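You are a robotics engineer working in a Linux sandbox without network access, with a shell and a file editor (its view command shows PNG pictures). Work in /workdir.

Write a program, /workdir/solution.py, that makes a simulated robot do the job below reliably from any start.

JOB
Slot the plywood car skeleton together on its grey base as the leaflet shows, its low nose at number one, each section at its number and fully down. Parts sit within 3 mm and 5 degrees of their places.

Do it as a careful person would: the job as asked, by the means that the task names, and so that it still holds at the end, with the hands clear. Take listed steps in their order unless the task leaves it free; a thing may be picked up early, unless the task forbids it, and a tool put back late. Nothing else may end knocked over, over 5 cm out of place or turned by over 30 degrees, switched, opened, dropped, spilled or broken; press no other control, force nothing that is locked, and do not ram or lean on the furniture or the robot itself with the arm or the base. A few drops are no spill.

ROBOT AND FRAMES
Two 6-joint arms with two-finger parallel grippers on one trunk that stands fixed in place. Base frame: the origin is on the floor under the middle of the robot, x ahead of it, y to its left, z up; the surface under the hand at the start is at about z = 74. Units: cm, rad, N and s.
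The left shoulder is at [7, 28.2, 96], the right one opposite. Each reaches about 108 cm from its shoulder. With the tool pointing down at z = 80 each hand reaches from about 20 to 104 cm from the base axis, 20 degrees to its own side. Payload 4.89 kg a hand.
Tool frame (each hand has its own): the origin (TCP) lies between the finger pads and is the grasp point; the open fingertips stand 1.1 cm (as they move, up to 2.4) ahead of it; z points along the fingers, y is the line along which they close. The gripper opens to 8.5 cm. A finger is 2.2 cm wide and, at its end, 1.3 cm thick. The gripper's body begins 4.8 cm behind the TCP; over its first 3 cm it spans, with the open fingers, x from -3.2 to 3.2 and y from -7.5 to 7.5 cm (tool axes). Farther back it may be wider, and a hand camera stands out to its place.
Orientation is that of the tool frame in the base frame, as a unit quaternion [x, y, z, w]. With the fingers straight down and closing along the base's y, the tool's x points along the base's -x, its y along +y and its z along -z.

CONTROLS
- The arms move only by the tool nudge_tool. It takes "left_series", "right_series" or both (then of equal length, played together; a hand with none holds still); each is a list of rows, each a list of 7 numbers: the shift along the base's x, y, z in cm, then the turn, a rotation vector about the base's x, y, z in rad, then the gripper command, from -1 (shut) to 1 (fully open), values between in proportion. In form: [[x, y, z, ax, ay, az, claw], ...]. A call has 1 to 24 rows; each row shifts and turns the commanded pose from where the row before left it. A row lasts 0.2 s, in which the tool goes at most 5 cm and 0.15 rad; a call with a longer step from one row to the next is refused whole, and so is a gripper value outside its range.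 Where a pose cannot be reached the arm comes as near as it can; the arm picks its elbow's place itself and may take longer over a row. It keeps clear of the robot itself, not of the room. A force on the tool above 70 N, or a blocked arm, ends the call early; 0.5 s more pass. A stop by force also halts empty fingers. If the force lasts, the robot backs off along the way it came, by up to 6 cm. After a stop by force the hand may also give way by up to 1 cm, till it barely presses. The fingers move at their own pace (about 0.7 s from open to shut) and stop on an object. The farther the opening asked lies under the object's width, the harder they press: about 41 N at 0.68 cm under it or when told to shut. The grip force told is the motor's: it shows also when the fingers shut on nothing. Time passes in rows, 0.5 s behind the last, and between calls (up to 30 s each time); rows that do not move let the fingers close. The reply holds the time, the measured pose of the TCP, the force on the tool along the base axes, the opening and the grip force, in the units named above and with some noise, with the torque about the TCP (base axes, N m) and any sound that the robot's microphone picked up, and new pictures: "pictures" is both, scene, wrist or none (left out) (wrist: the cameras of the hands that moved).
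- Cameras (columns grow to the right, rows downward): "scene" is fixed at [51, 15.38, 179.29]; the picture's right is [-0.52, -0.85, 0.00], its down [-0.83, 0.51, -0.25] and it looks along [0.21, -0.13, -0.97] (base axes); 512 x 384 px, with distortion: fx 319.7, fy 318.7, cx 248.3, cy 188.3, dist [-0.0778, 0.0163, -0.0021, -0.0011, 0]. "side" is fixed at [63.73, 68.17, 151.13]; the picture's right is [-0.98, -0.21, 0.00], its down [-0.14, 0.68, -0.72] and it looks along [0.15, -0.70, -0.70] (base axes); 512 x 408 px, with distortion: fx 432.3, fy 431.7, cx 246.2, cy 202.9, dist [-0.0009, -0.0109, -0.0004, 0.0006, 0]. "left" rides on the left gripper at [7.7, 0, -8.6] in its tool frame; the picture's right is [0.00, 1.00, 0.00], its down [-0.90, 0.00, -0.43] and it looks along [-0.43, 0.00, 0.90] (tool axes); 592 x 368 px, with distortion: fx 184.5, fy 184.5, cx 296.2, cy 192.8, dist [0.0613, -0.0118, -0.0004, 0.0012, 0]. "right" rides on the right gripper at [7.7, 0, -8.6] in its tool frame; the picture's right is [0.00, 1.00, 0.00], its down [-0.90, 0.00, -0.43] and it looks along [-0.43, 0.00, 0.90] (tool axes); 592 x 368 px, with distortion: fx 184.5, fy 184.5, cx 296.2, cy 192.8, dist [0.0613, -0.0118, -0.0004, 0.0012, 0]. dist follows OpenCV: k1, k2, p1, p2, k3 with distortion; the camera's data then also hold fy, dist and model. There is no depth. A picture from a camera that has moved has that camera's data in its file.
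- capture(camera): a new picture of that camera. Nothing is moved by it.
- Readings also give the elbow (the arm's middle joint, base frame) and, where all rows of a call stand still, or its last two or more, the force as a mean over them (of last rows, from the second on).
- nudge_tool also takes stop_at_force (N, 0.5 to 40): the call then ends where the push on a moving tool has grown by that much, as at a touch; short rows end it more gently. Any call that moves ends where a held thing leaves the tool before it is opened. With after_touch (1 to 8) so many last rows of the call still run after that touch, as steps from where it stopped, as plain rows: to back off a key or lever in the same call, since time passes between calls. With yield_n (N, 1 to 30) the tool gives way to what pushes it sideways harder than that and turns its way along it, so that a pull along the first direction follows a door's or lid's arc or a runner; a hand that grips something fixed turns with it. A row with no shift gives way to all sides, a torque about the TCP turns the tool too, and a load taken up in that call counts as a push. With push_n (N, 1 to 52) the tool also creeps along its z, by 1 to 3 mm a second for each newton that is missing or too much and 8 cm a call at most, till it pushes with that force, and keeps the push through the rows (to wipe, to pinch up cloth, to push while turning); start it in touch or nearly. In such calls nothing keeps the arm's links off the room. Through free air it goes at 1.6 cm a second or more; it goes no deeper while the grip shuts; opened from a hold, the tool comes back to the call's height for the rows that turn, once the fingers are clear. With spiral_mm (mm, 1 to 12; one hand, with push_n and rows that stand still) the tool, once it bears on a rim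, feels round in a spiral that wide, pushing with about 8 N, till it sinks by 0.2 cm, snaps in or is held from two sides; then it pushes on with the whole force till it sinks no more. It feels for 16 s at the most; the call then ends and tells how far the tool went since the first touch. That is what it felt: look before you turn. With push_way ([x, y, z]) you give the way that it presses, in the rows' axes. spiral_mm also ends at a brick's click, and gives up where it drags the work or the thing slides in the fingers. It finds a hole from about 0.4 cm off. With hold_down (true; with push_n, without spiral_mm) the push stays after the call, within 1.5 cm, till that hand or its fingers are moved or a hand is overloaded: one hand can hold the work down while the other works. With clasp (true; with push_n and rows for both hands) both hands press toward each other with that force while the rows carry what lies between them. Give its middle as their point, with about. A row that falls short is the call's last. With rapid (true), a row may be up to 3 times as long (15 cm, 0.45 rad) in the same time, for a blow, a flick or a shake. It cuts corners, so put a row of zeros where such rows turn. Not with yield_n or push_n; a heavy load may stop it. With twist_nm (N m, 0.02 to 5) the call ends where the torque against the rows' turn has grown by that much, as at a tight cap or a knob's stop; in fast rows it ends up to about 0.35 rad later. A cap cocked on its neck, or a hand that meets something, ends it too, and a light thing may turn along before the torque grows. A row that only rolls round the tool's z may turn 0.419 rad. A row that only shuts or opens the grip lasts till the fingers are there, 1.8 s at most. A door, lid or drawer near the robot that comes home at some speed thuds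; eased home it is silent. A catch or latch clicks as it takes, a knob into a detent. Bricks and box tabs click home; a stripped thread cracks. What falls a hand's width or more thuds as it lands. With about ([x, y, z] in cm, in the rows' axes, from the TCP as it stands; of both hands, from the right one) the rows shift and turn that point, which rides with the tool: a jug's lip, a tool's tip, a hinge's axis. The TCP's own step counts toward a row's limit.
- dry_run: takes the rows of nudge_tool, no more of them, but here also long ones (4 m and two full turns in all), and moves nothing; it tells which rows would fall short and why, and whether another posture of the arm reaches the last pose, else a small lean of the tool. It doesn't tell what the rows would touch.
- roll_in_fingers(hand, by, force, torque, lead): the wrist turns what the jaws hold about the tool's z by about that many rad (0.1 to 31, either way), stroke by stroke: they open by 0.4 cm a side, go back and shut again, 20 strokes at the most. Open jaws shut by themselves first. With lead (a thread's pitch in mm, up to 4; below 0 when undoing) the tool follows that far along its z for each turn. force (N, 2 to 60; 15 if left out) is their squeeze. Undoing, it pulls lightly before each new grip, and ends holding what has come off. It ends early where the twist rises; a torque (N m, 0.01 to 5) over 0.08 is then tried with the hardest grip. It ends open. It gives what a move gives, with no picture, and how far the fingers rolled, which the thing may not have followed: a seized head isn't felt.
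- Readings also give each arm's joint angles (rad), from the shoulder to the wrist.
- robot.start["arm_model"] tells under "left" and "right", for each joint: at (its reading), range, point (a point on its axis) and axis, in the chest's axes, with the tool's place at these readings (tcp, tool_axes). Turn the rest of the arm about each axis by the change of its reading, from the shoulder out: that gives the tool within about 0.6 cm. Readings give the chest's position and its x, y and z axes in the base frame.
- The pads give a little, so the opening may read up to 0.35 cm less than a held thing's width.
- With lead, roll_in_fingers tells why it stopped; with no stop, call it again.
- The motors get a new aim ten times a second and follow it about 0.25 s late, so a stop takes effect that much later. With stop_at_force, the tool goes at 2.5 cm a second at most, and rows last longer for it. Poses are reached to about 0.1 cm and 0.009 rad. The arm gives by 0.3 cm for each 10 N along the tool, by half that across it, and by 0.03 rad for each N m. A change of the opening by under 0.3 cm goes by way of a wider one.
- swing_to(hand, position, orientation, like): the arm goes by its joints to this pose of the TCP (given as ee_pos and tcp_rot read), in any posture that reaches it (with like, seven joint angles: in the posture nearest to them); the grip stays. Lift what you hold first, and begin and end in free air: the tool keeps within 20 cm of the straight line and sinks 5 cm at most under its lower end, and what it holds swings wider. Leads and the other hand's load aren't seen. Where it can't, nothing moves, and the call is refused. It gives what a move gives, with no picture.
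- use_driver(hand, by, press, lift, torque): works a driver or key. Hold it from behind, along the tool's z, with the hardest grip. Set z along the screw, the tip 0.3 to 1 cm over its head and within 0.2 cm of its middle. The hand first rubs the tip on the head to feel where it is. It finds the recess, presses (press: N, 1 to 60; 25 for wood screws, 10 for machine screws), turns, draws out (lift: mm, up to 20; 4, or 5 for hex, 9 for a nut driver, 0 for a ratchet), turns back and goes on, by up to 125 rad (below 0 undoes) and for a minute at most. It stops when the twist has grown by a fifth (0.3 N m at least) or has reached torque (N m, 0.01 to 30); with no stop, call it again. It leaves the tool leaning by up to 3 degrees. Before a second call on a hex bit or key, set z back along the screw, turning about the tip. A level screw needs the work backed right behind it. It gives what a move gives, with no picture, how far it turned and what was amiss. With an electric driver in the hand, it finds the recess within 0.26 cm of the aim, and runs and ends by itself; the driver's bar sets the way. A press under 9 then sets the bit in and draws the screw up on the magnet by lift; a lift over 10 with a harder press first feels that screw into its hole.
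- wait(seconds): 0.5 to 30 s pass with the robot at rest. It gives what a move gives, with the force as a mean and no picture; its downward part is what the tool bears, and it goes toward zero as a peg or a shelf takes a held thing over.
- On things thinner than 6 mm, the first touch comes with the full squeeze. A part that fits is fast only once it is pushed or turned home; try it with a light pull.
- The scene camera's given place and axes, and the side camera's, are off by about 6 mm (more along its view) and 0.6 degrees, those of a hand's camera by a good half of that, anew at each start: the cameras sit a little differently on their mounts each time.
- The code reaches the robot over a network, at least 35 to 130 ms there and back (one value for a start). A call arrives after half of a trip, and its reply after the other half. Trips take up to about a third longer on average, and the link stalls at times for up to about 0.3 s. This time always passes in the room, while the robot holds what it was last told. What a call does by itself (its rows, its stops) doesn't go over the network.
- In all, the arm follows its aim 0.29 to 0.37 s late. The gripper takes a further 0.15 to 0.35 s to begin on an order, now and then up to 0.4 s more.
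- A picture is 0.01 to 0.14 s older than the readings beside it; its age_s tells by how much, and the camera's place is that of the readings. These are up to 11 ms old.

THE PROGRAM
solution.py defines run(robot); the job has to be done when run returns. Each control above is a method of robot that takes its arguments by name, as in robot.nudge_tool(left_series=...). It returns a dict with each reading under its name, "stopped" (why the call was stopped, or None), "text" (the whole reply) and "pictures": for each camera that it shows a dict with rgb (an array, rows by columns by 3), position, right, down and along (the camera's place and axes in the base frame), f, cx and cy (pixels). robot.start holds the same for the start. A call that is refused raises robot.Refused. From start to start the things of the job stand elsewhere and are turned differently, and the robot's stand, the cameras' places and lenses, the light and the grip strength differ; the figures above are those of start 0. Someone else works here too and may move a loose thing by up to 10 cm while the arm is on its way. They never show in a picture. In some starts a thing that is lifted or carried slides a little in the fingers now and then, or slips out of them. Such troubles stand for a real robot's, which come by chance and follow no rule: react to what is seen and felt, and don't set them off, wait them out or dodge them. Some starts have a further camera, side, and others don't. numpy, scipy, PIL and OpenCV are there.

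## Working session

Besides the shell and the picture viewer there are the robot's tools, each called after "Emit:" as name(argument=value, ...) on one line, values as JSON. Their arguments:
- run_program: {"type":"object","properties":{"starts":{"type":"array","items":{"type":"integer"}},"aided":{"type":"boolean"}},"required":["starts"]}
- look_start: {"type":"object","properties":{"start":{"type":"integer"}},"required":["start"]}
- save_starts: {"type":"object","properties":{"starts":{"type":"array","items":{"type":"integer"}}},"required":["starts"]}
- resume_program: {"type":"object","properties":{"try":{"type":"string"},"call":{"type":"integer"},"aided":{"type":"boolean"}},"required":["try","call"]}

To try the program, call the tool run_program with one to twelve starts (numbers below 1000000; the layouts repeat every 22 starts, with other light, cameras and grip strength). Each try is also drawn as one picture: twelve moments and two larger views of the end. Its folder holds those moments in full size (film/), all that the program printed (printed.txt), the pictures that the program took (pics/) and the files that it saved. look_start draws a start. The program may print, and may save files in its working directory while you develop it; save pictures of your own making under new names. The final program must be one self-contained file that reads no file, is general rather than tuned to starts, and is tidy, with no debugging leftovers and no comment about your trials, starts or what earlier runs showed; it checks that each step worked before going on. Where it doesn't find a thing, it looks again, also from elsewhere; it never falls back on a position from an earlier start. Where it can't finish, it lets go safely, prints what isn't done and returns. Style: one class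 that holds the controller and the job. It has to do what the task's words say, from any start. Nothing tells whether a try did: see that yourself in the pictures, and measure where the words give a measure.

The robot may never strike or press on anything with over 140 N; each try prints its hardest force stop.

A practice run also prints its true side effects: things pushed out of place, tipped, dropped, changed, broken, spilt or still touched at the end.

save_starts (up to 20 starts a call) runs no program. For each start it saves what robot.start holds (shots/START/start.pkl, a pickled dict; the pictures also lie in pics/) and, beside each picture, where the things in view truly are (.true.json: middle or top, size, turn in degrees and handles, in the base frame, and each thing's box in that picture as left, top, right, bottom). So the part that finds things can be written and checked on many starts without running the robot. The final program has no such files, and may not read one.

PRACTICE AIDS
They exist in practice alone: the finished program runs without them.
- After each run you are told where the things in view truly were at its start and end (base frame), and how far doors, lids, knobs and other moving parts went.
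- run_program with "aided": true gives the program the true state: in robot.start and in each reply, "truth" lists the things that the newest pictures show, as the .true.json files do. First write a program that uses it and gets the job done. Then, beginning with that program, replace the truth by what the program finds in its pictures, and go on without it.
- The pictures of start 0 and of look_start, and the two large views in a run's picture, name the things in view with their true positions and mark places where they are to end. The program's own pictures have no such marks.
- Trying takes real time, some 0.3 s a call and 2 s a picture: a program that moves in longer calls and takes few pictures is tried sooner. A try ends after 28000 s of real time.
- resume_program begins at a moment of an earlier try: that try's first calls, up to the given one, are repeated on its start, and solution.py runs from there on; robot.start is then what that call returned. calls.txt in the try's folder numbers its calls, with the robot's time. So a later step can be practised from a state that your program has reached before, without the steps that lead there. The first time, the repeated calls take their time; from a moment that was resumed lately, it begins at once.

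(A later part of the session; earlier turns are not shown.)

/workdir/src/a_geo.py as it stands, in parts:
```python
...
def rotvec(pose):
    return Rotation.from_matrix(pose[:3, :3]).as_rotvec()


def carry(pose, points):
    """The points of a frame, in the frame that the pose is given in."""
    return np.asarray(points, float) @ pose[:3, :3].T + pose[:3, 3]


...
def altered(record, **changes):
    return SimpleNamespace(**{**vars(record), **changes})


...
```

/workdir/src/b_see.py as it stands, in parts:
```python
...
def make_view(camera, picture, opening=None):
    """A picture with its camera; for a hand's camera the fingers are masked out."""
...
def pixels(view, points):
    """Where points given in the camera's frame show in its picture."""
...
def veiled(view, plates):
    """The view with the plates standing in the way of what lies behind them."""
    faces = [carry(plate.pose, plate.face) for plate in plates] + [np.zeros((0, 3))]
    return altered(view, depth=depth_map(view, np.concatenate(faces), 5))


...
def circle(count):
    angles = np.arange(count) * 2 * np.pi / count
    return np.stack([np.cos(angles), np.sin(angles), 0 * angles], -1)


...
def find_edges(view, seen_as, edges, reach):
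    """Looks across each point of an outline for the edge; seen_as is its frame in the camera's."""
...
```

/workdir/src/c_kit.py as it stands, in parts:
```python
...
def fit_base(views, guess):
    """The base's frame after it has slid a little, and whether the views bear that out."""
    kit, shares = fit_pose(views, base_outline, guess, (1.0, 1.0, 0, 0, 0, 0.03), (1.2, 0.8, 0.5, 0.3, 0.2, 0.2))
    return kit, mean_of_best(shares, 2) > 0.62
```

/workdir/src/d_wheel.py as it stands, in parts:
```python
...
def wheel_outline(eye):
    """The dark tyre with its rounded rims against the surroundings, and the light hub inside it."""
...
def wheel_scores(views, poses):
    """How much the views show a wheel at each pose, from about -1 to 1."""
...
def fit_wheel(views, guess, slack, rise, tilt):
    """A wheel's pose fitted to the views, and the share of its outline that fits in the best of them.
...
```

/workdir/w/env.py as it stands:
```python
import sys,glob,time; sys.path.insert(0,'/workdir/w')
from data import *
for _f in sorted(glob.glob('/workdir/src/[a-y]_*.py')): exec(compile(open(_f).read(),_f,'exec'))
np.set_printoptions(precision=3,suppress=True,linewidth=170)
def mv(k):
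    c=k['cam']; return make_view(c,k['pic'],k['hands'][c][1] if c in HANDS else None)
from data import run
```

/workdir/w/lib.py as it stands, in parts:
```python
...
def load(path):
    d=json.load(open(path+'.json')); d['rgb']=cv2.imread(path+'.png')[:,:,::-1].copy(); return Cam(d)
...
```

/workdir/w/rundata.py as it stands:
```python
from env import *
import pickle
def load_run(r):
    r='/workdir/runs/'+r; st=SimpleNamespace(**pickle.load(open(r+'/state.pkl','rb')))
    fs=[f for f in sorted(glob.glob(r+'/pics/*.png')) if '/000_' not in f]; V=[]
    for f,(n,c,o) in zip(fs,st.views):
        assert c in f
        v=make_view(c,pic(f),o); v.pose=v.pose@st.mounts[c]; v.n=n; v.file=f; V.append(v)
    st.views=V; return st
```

View /workdir/w/a.png

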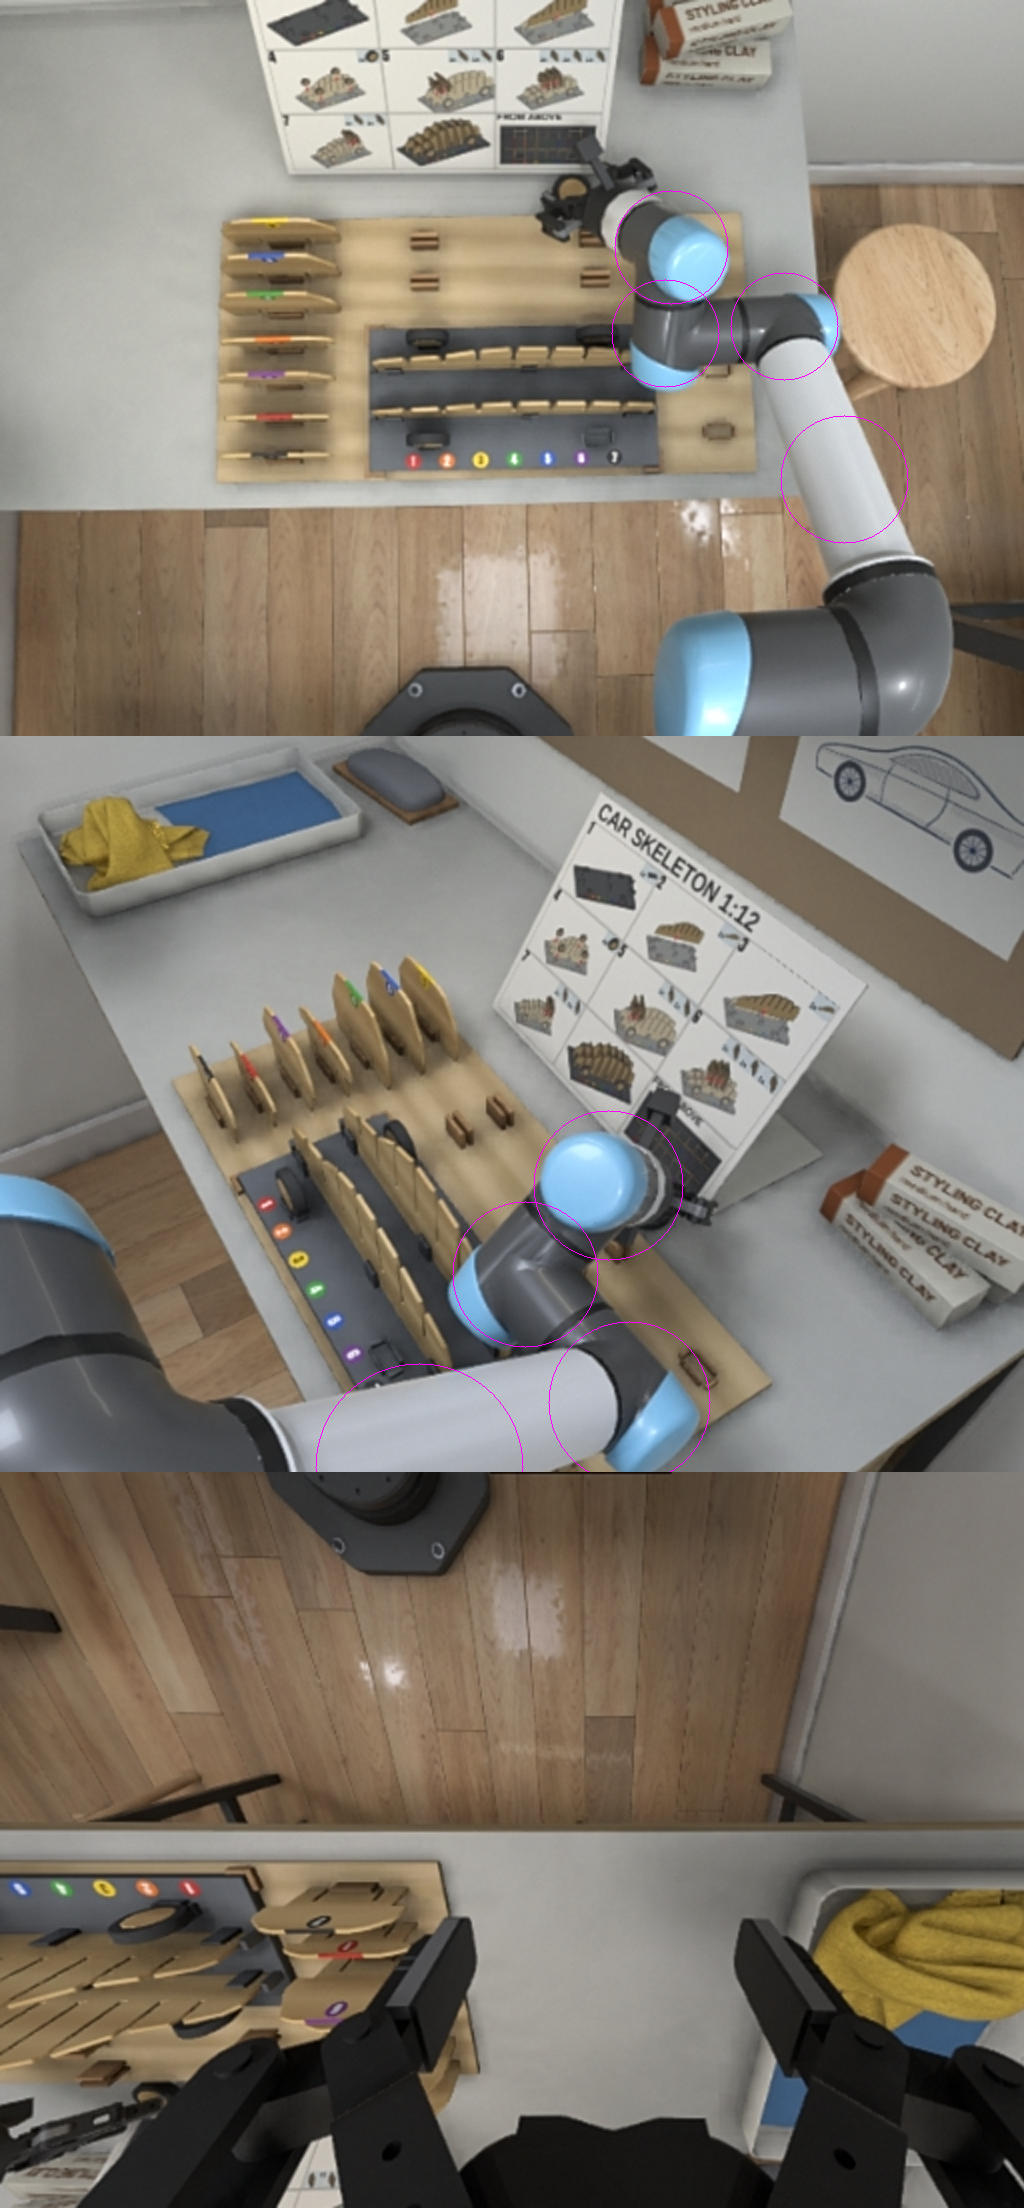

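```bash
cd /workdir; sed -n '603,677p' runs/016_start11/log.txt | grep -v 'fit_plate\|capture' | sed 's/hardest press.*//' | cut -c1-220 | tail -52; grep -n 'section 7\|fit_base' runs/016_start11/log.txt | grep -v fit_plate | awk '/fit_base/{ if ($0 !~ /moved \[ ?-?0\.0?[0-9]? +-?0\.0?[0-9]? /) print; next} {print}' | cut -c1-160 | head -30
```

```text
#390 t806 L n6 d[-0.09 17.3  -4.08] r0.391 g8.5  -> [ 6.97 32.23 15.67] F[-1.6, -1.2, -0.2] T[0.03, 0.0, -0.01] o8.53 0.1N 
#392 t810 L n16 d[-3.9  -3.23  3.2 ] r1.575 g8.5  -> [ 3.23 29.2  18.88] F[0.6, -1.0, -0.3] T[-0.05, -0.01, -0.02] o8.53 0.0N 
#394 t812 L n7 d[19.36 -5.8   1.99] r0.006 g8.5  -> [22.57 23.61 20.73] F[0.3, 0.1, -0.2] T[0.01, -0.05, 0.02] o8.53 0.1N 
#396 t816 L n14 d[-42.82  31.72   5.26] r0.174 g8.5  -> [-20.37  55.12  26.02] F[0.0, -0.2, 1.0] T[0.0, 0.01, 0.02] o8.53 0.0N 
#397 t821 R n14 d[43.99 27.98 -5.02] r0.179 g8.5  -> [23.57 -9.06 20.64] F[-0.8, -0.9, -0.5] T[0.0, -0.03, 0.04] o8.51 0.0N 
== find_wheels
   fit_wheel  share 0.87 moved [-0.06  0.07  0.05] [ 0.38 -0.   -0.35]  at [-5.47 10.44  2.75] x[0.01, 1.0, -0.0] y[-1.0, 0.01, 0.01] z[0.01, -0.0, 1.0]
   fit_wheel  share 0.97 moved [-0.01 -0.01 -0.01] [ 0.13 -0.    0.05]  at [26.96 -8.68 -1.28] x[1.0, 0.0, 0.01] y[-0.01, 0.0, 1.0] z[0.0, -1.0, 0.0]
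   fit_wheel  share 0.79 moved [0.01 0.01 0.02] [-0.28  0.    0.03]  at [  7.47 -10.54   2.75] x[0.01, 1.0, 0.0] y[-0.99, 0.01, -0.1] z[-0.1, 0.0, 1.0]
   fit_wheel  share 0.86 moved [ 0.44 -0.53  0.05] [ 0.38 -0.   -0.32]  at [-5.47 10.44  2.75] x[0.01, 1.0, -0.0] y[-1.0, 0.01, 0.01] z[0.01, -0.0, 1.0]
   fit_wheel  share 0.97 moved [-0.04  0.02  0.18] [-0.19  0.    0.33]  at [26.96 -8.68 -1.28] x[1.0, 0.0, 0.01] y[-0.01, 0.0, 1.0] z[-0.0, -1.0, 0.0]
   plan_wheel (1s) hand=right kind=('right', np.False_, 29) grip [-0.   -0.19  1.08] [ 0.    0.17 -0.98]
#399 t827 R n5 d[-16.01  -1.67  -4.5 ] r0.304 g7.2  -> [  7.63 -10.7   16.49] F[-1.0, -0.8, -0.1] T[-0.03, -0.01, -0.01] o7.22 0.1N 
   fit_wheel  share 0.55 moved [ 0.04 -0.03 -0.01] [0.27 0.   1.22]  at [  7.5  -10.51   2.75] x[-0.03, 0.98, 0.17] y[-1.0, -0.01, -0.1] z[-0.1, -0.17, 0.98]
#401 t828 R n2 d[-0.04  0.01 -0.36] r0.021 g7.2  -> [  7.56 -10.71  16.07] F[-0.6, -1.2, -0.7] T[-0.03, -0.02, -0.02] o7.22 0.0N 
#402 t832 R n15 d[ 0.03  0.01 -7.23] r0.000 g7.2 {'stop_at_force': 5} -> [  7.56 -10.49   8.84] F[0.1, -0.9, 0.0] T[0.03, 0.01, 0.04] o7.22 0.1N 
   fit_wheel  share 0.84 moved [-0.08 -0.02  0.01] [-0.35  0.   -2.77]  at [  7.52 -10.59   2.75] x[0.02, 0.98, 0.18] y[-0.99, 0.04, -0.1] z[-0.1, -0.17, 0.98]
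#404 t834 R n3 d[ 0.04 -0.3  -0.01] r0.046 g7.2  -> [  7.6  -10.76   8.78] F[-0.3, 0.2, -1.2] T[0.01, 0.01, 0.03] o7.26 0.0N 
#405 t836 R n5 d[ 0.   -0.01 -2.14] r0.000 g7.2 {'stop_at_force': 5} -> [  7.75 -10.67   6.7 ] F[0.2, 0.8, -0.2] T[-0.02, 0.03, 0.0] o7.19 0.1N 
#406 t838 R n6 d[-0.15 -0.11 -2.86] r0.000 g7.2 {'stop_at_force': 5} -> [  7.65 -10.82   3.81] F[-0.1, -0.1, 0.1] T[0.0, -0.01, -0.01] o7.19 0.0N 
#407 t840 R n1 d[0. 0. 0.] r0.000 g0.0  -> [  7.6  -10.82   3.85] F[0.08, 0.13, 0.41] T[-0.04, 0.01, 0.01] o5.35 36.9N 
#408 t842 R n6 d[0.  0.  2.8] r0.000 g0.0 {'stop_at_force': 15} -> [  7.64 -10.89   6.7 ] F[0.1, 0.1, -1.0] T[0.04, 0.0, 0.0] o5.35 37.1N 
#409 t845 R n13 d[-0.12 21.34 10.91] r0.201 g0.0  -> [ 7.3  10.96 17.65] F[-0.6, 0.5, -0.7] T[0.02, -0.01, 0.0] o5.35 36.1N 
   fit_wheel  share 1.0 moved [ 0.08  0.2  -0.03] [ 6.44 -0.    0.93]  at [ 6.9  11.04 16.51] x[-0.02, 1.0, 0.0] y[-0.99, -0.02, 0.11] z[0.11, 0.0, 0.99]
#411 t847 R n4 d[ 0.37 -0.55  0.03] r0.114 g0.0  -> [ 7.78 10.15 17.59] F[0.0, 1.3, 0.0] T[0.06, -0.02, 0.03] o5.35 36.4N 
#412 t851 R n20 d[-0.11  0.27 -9.71] r0.000 g0.0 {'stop_at_force': 5} -> [ 7.62 10.23  9.19] F[0.9, 0.0, 1.5] T[0.03, 0.05, 0.0] o5.35 36.5N 
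!! place_wheel RuntimeError('it met something on its way down')
== place_wheel the far front wheel
#413 t853 R n5 d[0.05 0.18 8.49] r0.005 g0.0  -> [ 7.51 10.19 17.72] F[-0.6, -0.4, -0.2] T[-0.01, 0.0, 0.02] o5.35 36.7N 
   fit_wheel  share 1.0 moved [0.   0.01 0.03] [ 0.08  0.   -0.07]  at [ 7.23 10.29 16.57] x[0.0, 1.0, 0.01] y[-1.0, 0.0, 0.0] z[0.0, -0.01, 1.0]
#415 t858 R n20 d[ 0.17  0.21 -9.87] r0.000 g0.0 {'stop_at_force': 5} -> [ 7.89 10.48  9.22] F[-0.5, -0.1, 1.8] T[0.02, 0.04, 0.0] o5.35 36.2N 
!! place_wheel RuntimeError('it met something on its way down')
== place_wheel the far front wheel
#416 t860 R n5 d[-0.21 -0.07  8.43] r0.007 g0.0  -> [ 7.65 10.29 17.58] F[-0.2, 0.3, 0.3] T[0.0, -0.01, 0.01] o5.35 36.7N 
   fit_wheel  share 1.0 moved [ 0.03 -0.06 -0.02] [-0.06 -0.    0.05]  at [ 7.43 10.4  16.42] x[0.0, 1.0, -0.0] y[-1.0, 0.0, -0.0] z[-0.0, 0.0, 1.0]
#418 t864 R n20 d[-0.03  0.1  -9.72] r0.000 g0.0 {'stop_at_force': 5} -> [ 7.55 10.46  9.22] F[-0.4, 0.0, 1.2] T[-0.01, 0.0, -0.02] o5.35 36.6N 
!! place_wheel RuntimeError('it met something on its way down')
== place_wheel the far front wheel
#419 t866 R n5 d[ 0.07 -0.08  8.44] r0.003 g0.0  -> [ 7.82 10.49 17.9 ] F[-0.1, 0.5, 0.0] T[0.01, 0.01, -0.02] o5.35 36.3N 
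   fit_wheel  share 0.99 moved [-0.02  0.05  0.01] [ 0.11 -0.    0.02]  at [ 7.55 10.58 16.75] x[0.0, 1.0, -0.0] y[-1.0, 0.0, 0.0] z[0.0, 0.0, 1.0]
#421 t871 R n21 d[ -0.15  -0.08 -10.05] r0.000 g0.0 {'stop_at_force': 5} -> [ 7.51 10.32  9.22] F[-0.2, 0.4, 1.8] T[0.02, 0.01, -0.03] o5.35 36.4N 
!! place_wheel RuntimeError('it met something on its way down')
== put_back
#422 t874 R n12 d[  0.15 -21.21   8.36] r0.205 g0.0  -> [  7.63 -11.02  17.52] F[0.0, -0.3, -0.6] T[0.02, -0.02, 0.0] o5.35 36.0N 
#423 t875 R n1 d[0.04 0.13 0.06] r0.000 g0.0  -> [  7.74 -10.77  17.62] F[-0.3, -0.7, -0.7] T[0.02, 0.01, 0.03] o5.35 36.7N 
#424 t876 R n1 d[-0.07 -0.12 -0.04] r0.000 g0.0  -> [  7.65 -10.87  17.6 ] F[-0.4, 0.5, -1.2] T[-0.02, 0.01, -0.01] o5.35 36.1N 
#425 t878 R n6 d[ 0.02 -0.02 -2.91] r0.000 g0.0 {'stop_at_force': 5} -> [  7.57 -10.84  14.74] F[0.3, -0.3, -0.8] T[0.0, 0.0, -0.06] o5.35 36.7N 
#426 t883 R n17 d[ 0.1  -0.05 -8.05] r0.000 g0.0 {'stop_at_force': 5} -> [  7.82 -10.94   6.77] F[0.0, -0.9, -0.2] T[-0.02, 0.01, 0.01] o5.35 36.4N 
#427 t884 R n6 d[-0.15  0.05 -2.88] r0.000 g0.0 {'stop_at_force': 5} -> [  7.75 -10.84   4.72] F[-0.8, -0.4, 1.1] T[-0.01, -0.02, -0.01] o5.35 36.4N 
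#428 t886 R n1 d[0. 0. 0.] r0.000 g6.3  -> [  7.75 -10.84   4.72] F[0.15, 0.18, 0.13] T[0.02, 0.01, 0.02] o6.38 0.1N 
#429 t887 R n2 d[-0.02 -0.5   2.75] r0.000 g6.3  -> [  7.74 -11.4    7.29] F[0.7, -0.4, 0.4] T[-0.01, -0.03, -0.01] o6.45 0.1N 
== place_wheel the far rear wheel
55:   fit_standing section 7 share [0.75 0.81] moved [-0.    0.06  0.  ] [0.   0.   0.09] misfit 0.06 at [-7.06 29.   -1.2 ] x[-0.0, 1.0, 0.0] y[-1.0, -0.0, 0.0
56:   match_crest section 7 0.49
3070:== place_plate section 7
3075:   fit_standing section 7 share [0.83] moved [-0.12  0.04  0.  ] [ 0.    0.   -0.28] misfit 0.12 at [-7.1  28.88 -1.2 ] x[0.0, 1.0, 0.0] y[-1.0, 0.0, 0.0] 
3085:   fit_facing section 7 share [0.85] moved [-0.09  0.    0.01] [-0.    0.03 -0.  ] misfit 0.09 at [  1.14 -12.66  14.63] x[-1.0, 0.0, -0.0] y[-0.0, -1.0, -
3090:   fit_facing section 7 share [0.9] moved [0.04 0.   0.01] [-0.   -0.21 -0.  ] misfit 0.03 at [  0.9  -12.54   9.76] x[-1.0, 0.0, 0.0] y[-0.0, -1.0, -0.0] 
3103:== place_plate section 7
3107:   fit_facing section 7 share [0.9] moved [-0.66  0.    0.92] [-0.    8.87 -0.  ] misfit 1.06 at [  1.58 -12.63  14.84] x[-0.99, 0.0, -0.14] y[-0.0, -1.0, 
3113:   fit_facing section 7 share [0.87] moved [0.04 0.   0.04] [-0.   -0.09 -0.  ] misfit 0.05 at [  1.03 -12.51   9.7 ] x[-1.0, 0.0, 0.01] y[-0.0, -1.0, -0.0
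3122:== place_plate section 7
3126:   fit_facing section 7 share [0.93] moved [-0.63 -0.    0.84] [ 0.    8.75 -0.  ] misfit 1.00 at [  1.45 -12.56  13.83] x[-0.99, -0.0, -0.13] y[0.0, -1.0,
3132:   fit_facing section 7 share [0.85] moved [-0.    0.    0.04] [ 0.   -0.13 -0.  ] misfit 0.04 at [  1.04 -12.63   9.66] x[-1.0, -0.0, -0.0] y[0.0, -1.0, 0
3140:== place_plate section 7
3144:   fit_facing section 7 share [0.91] moved [-0.53  0.    0.75] [ 0.    7.83 -0.  ] misfit 0.89 at [  1.6  -12.6   13.77] x[-0.99, 0.01, -0.12] y[-0.01, -1.
3150:   fit_facing section 7 share [0.84] moved [-0.04  0.    0.03] [ 0.    0.14 -0.  ] misfit 0.05 at [  0.97 -12.46   9.73] x[-1.0, -0.0, 0.0] y[0.0, -1.0, -0
3161:== place_plate section 7
3162:== hand_over section 7
3187:   fit_facing section 7 share [0.94] moved [ 0.09  0.   -0.17] [ 0.   -1.56  0.  ] misfit 0.19 at [  1.13 -12.73  14.09] x[1.0, 0.01, 0.03] y[-0.01, 1.0, -
3193:   fit_facing section 7 share [0.94] moved [-0.    0.   -0.03] [0.   0.19 0.  ] misfit 0.03 at [  1.09 -12.59   9.67] x[1.0, -0.0, -0.0] y[0.0, 1.0, 0.0] z
4275:   fit_base  share 1.0 moved [0.11 0.04 0.  ] [0.   0.   0.04]  at 
4486:== place_plate section 7
4487:== find_plate section 7
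4505:   fit_standing section 7 share [0.46 0.87 0.93 0.85 0.88 0.79] moved [-0.05  0.04  0.  ] [ 0.    0.   -0.19] misfit 0.06 at [-7.09 29.45 -1.2 ] x[0.0, 1.0
4506:   match_crest section 7 0.58
4507:   fit_standing section 7 share [0. 0. 0. 0. 0. 0.] moved [ 0. -0.  0.] [0. 0. 0.] misfit 0.00 at [ -3.  -12.8   1.2] x[1.0, 0.0, 0.0] y[-0.0, 1.0, 0.0] z[
4508:   match_crest section 7 0.00
4516:   fit_standing section 7 share [0.83] moved [-0.02 -0.04  0.  ] [-0.   -0.    0.04] misfit 0.04 at [-7.05 29.42 -1.2 ] x[-0.0, 1.0, 0.0] y[-1.0, -0.0, -0.
4526:   fit_facing section 7 share [0.92] moved [-0.16  0.    0.06] [ 0.    0.24 -0.  ] misfit 0.15 at [  1.25 -12.6   14.83] x[-1.0, 0.0, -0.0] y[-0.0, -1.0, 0
4531:   fit_facing section 7 share [0.79] moved [0.01 0.   0.03] [ 0.    0.01 -0.  ] misfit 0.03 at [  0.83 -12.52   9.61] x[-1.0, 0.0, -0.0] y[-0.0, -1.0, 0.01
4546:== place_plate section 7
```

```bash
cd /workdir/w; cat > t_i1.py <<'E'
from rundata import *
r='/workdir/runs/016_start12'; st=SimpleNamespace(**pickle.load(open(r+'/state.pkl','rb')))
fs=[f for f in sorted(glob.glob(r+'/pics/*.png'),key=lambda f:int(f.split('/')[-1].split('_')[0])) if '/000_' not in f]
V=[]
for f,(n,c,o) in zip(fs,st.views):
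    if 209<n<222:
        v=make_view(c,pic(f),o); v.pose=v.pose@st.mounts[c]; v.n=n; V.append(v)
prof=[altered(p,pose=st.kit@p.seats[0]) for p in st.plates[:2]]
V=[veiled(v,prof) for v in V]
tiles=[]
for k in (0,1,2):
  seat=st.kit@st.pockets[k].seat
  pose,sh=fit_wheel(V,seat,1.0,0.5,0.08); print(sh,(inv(seat)@pose)[:3,3],np.degrees(rotvec(inv(seat)@pose)),wheel_scores(V,seat[None]))
  row=[]
  for v in V:
    fr=inv(v.pose)@seat; e=wheel_outline(inv(fr)[:3,3]); f=find_edges(v,fr,e,0.3); p=pixels(v,carry(fr,e[:,0]))
    c=p.mean(0); M=np.array([[4,0,110-4*c[0]+1.5],[0,4,110-4*c[1]+1.5]])
    im=cv2.warpAffine(v.image.astype(np.uint8),M,(220,220),flags=cv2.INTER_CUBIC)
    for q,s in zip(p,f.shown): cv2.circle(im,tuple(int(round(x)) for x in M@np.r_[q,1]),1,(255,0,255) if s else (0,255,255),-1)
    row.append(im)
  tiles.append(np.hstack(row))
cv2.imwrite('a.png',np.vstack(tiles)[:,:,::-1])
E
python3 t_i1.py
```

```text
0.7598298122065728 [-0.026  0.222  0.046] [3.99  0.    0.107] [0.177]
0.784037558685446 [-0.058  0.218  0.031] [ 4.063 -0.    -2.212] [0.231]
0.9079014227642277 [-0.08   0.097  0.037] [0.156 0.    0.21 ] [0.348]
```

View /workdir/w/a.png

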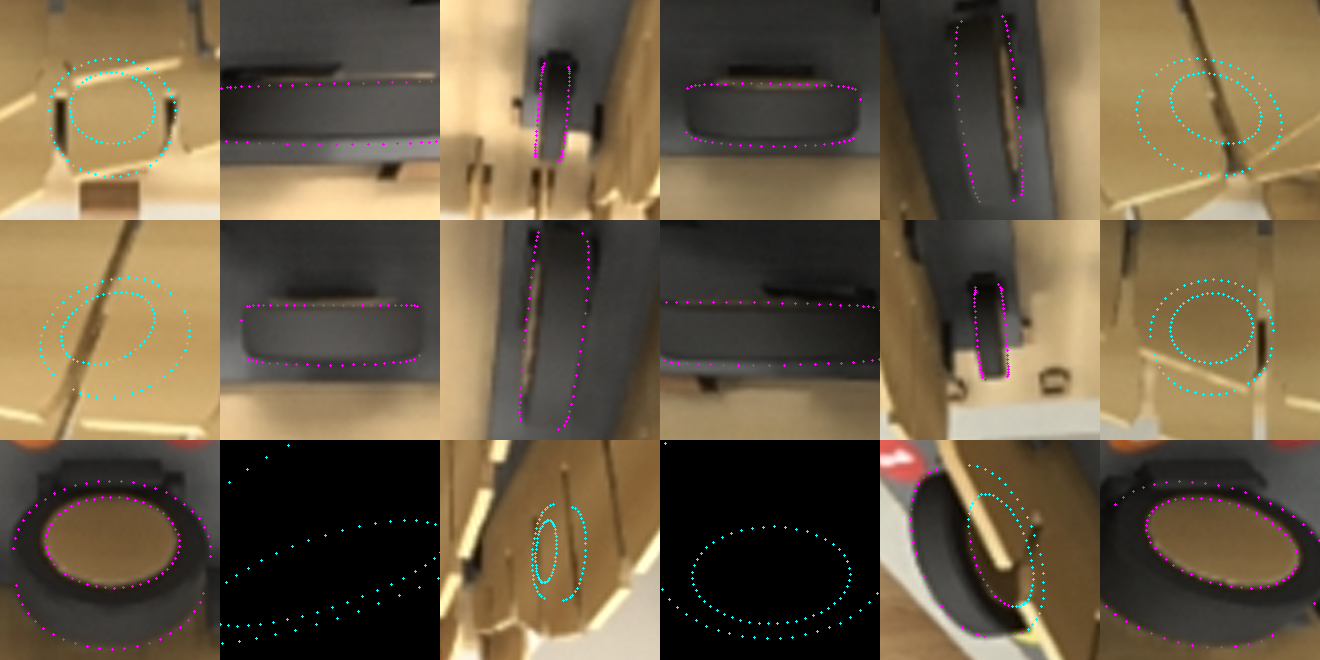

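```bash
cd /workdir/w; cat > t_i2.py <<'E'
from rundata import *
import re
for run in ('016_start12','016_start7','016_start11'):
    r='/workdir/runs/'+run; st=SimpleNamespace(**pickle.load(open(r+'/state.pkl','rb')))
    fs=[f for f in sorted(glob.glob(r+'/pics/*.png'),key=lambda f:int(f.split('/')[-1].split('_')[0])) if '/000_' not in f]
    F={n:(f,c,o) for f,(n,c,o) in zip(fs,st.views)}
    groups=[];cur=None;secs=0
    for l in open(r+'/log.txt'):
        if l.startswith('== place_plate section'): secs=int(l.split()[-1])
        if l.startswith('== inspect'): cur=[];groups.append((secs,cur))
        elif l.startswith('=='): cur=None
        elif cur is not None and ' capture ' in l: cur.append(int(l[1:].split()[0]))
    print(run,len(groups))
    for secs,g in groups[:3]+groups[10:11]+groups[-1:]:
        if not all(n in F for n in g): continue
        V=[]
        for n in g:
            f,c,o=F[n]; v=make_view(c,pic(f),o); v.pose=v.pose@st.mounts[c]; V.append(v)
        kit=fit_base(V,st.kit)[0]
        pl=[altered(p,pose=kit@p.seats[0]) for p in st.plates[:2+secs]]
        V=[veiled(v,pl) for v in V]; out=[]
        for p in st.pockets:
            seat=kit@p.seat; pose,sh=fit_wheel(V,seat,0.6,0.3,0.02); d=inv(seat)@pose
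            out.append(f'{sh:.2f} d{norm(d[:3,3]):.2f} a{np.degrees(norm(rotvec(d))):.1f} s{wheel_scores(V,seat[None])[0]:.2f}')
        print('  ',secs,g[0],' | '.join(out))
E
python3 t_i2.py
```

```text
016_start12 59
   0 86 0.34 d0.29 a4.0 s-0.08 | 0.38 d0.31 a2.4 s0.01 | 0.37 d0.35 a2.9 s-0.15 | 0.32 d0.55 a0.7 s-0.05
   0 210 0.72 d0.05 a0.7 s0.20 | 0.65 d0.14 a1.2 s0.23 | 0.91 d0.10 a0.2 s0.37 | 0.85 d0.14 a0.2 s0.37
   0 238 0.74 d0.11 a1.1 s0.25 | 0.70 d0.06 a0.4 s0.20 | 0.91 d0.11 a0.1 s0.38 | 0.90 d0.14 a0.4 s0.34
   0 462 0.69 d0.10 a1.2 s0.27 | 0.79 d0.04 a0.5 s0.23 | 0.90 d0.14 a0.3 s0.37 | 0.88 d0.16 a0.5 s0.35
   1 2004 0.51 d0.49 a2.0 s-0.29 | 0.63 d0.08 a0.2 s-0.13 | 0.73 d0.13 a0.2 s0.09 | 0.81 d0.13 a0.3 s0.24
016_start7 64
   0 90 0.36 d0.09 a4.8 s-0.13 | 0.42 d0.29 a1.6 s0.04 | 0.33 d0.20 a7.4 s-0.19 | 0.21 d0.36 a4.4 s-0.12
   0 215 0.76 d0.13 a1.8 s0.18 | 0.70 d0.10 a1.1 s0.16 | 0.94 d0.11 a0.3 s0.34 | 0.88 d0.08 a0.1 s0.32
   0 243 0.84 d0.08 a1.7 s0.21 | 0.58 d0.16 a1.3 s0.17 | 0.91 d0.09 a0.2 s0.34 | 0.88 d0.10 a0.1 s0.30
   0 467 0.81 d0.07 a0.8 s0.22 | 0.86 d0.18 a1.0 s0.16 | 0.91 d0.10 a0.1 s0.35 | 0.88 d0.11 a0.2 s0.28
   2 2143 0.45 d0.61 a2.4 s0.00 | 0.60 d0.20 a1.3 s-0.16 | 0.78 d0.08 a0.2 s0.00 | 0.79 d0.10 a0.2 s0.11
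016_start11 90
   0 90 0.30 d0.31 a2.0 s0.02 | 0.41 d0.39 a3.7 s0.05 | 0.31 d0.56 a6.3 s-0.05 | 0.22 d0.47 a2.6 s0.02
   0 199 0.72 d0.14 a1.2 s0.42 | 0.81 d0.12 a0.8 s0.35 | 0.90 d0.09 a0.4 s0.45 | 0.24 d0.42 a2.0 s0.00
   0 235 0.77 d0.15 a1.0 s0.38 | 0.79 d0.05 a0.6 s0.30 | 0.94 d0.07 a0.2 s0.48 | 0.21 d0.58 a7.2 s-0.02
   0 516 0.77 d0.12 a1.2 s0.43 | 0.42 d0.15 a1.7 s-0.11 | 0.88 d0.10 a0.4 s0.48 | 0.20 d0.58 a1.6 s0.03
   7 3609 0.39 d0.57 a1.4 s0.00 | 0.60 d0.61 a1.9 s0.00 | 0.77 d0.16 a0.2 s0.00 | 0.24 d0.33 a5.7 s0.00
```

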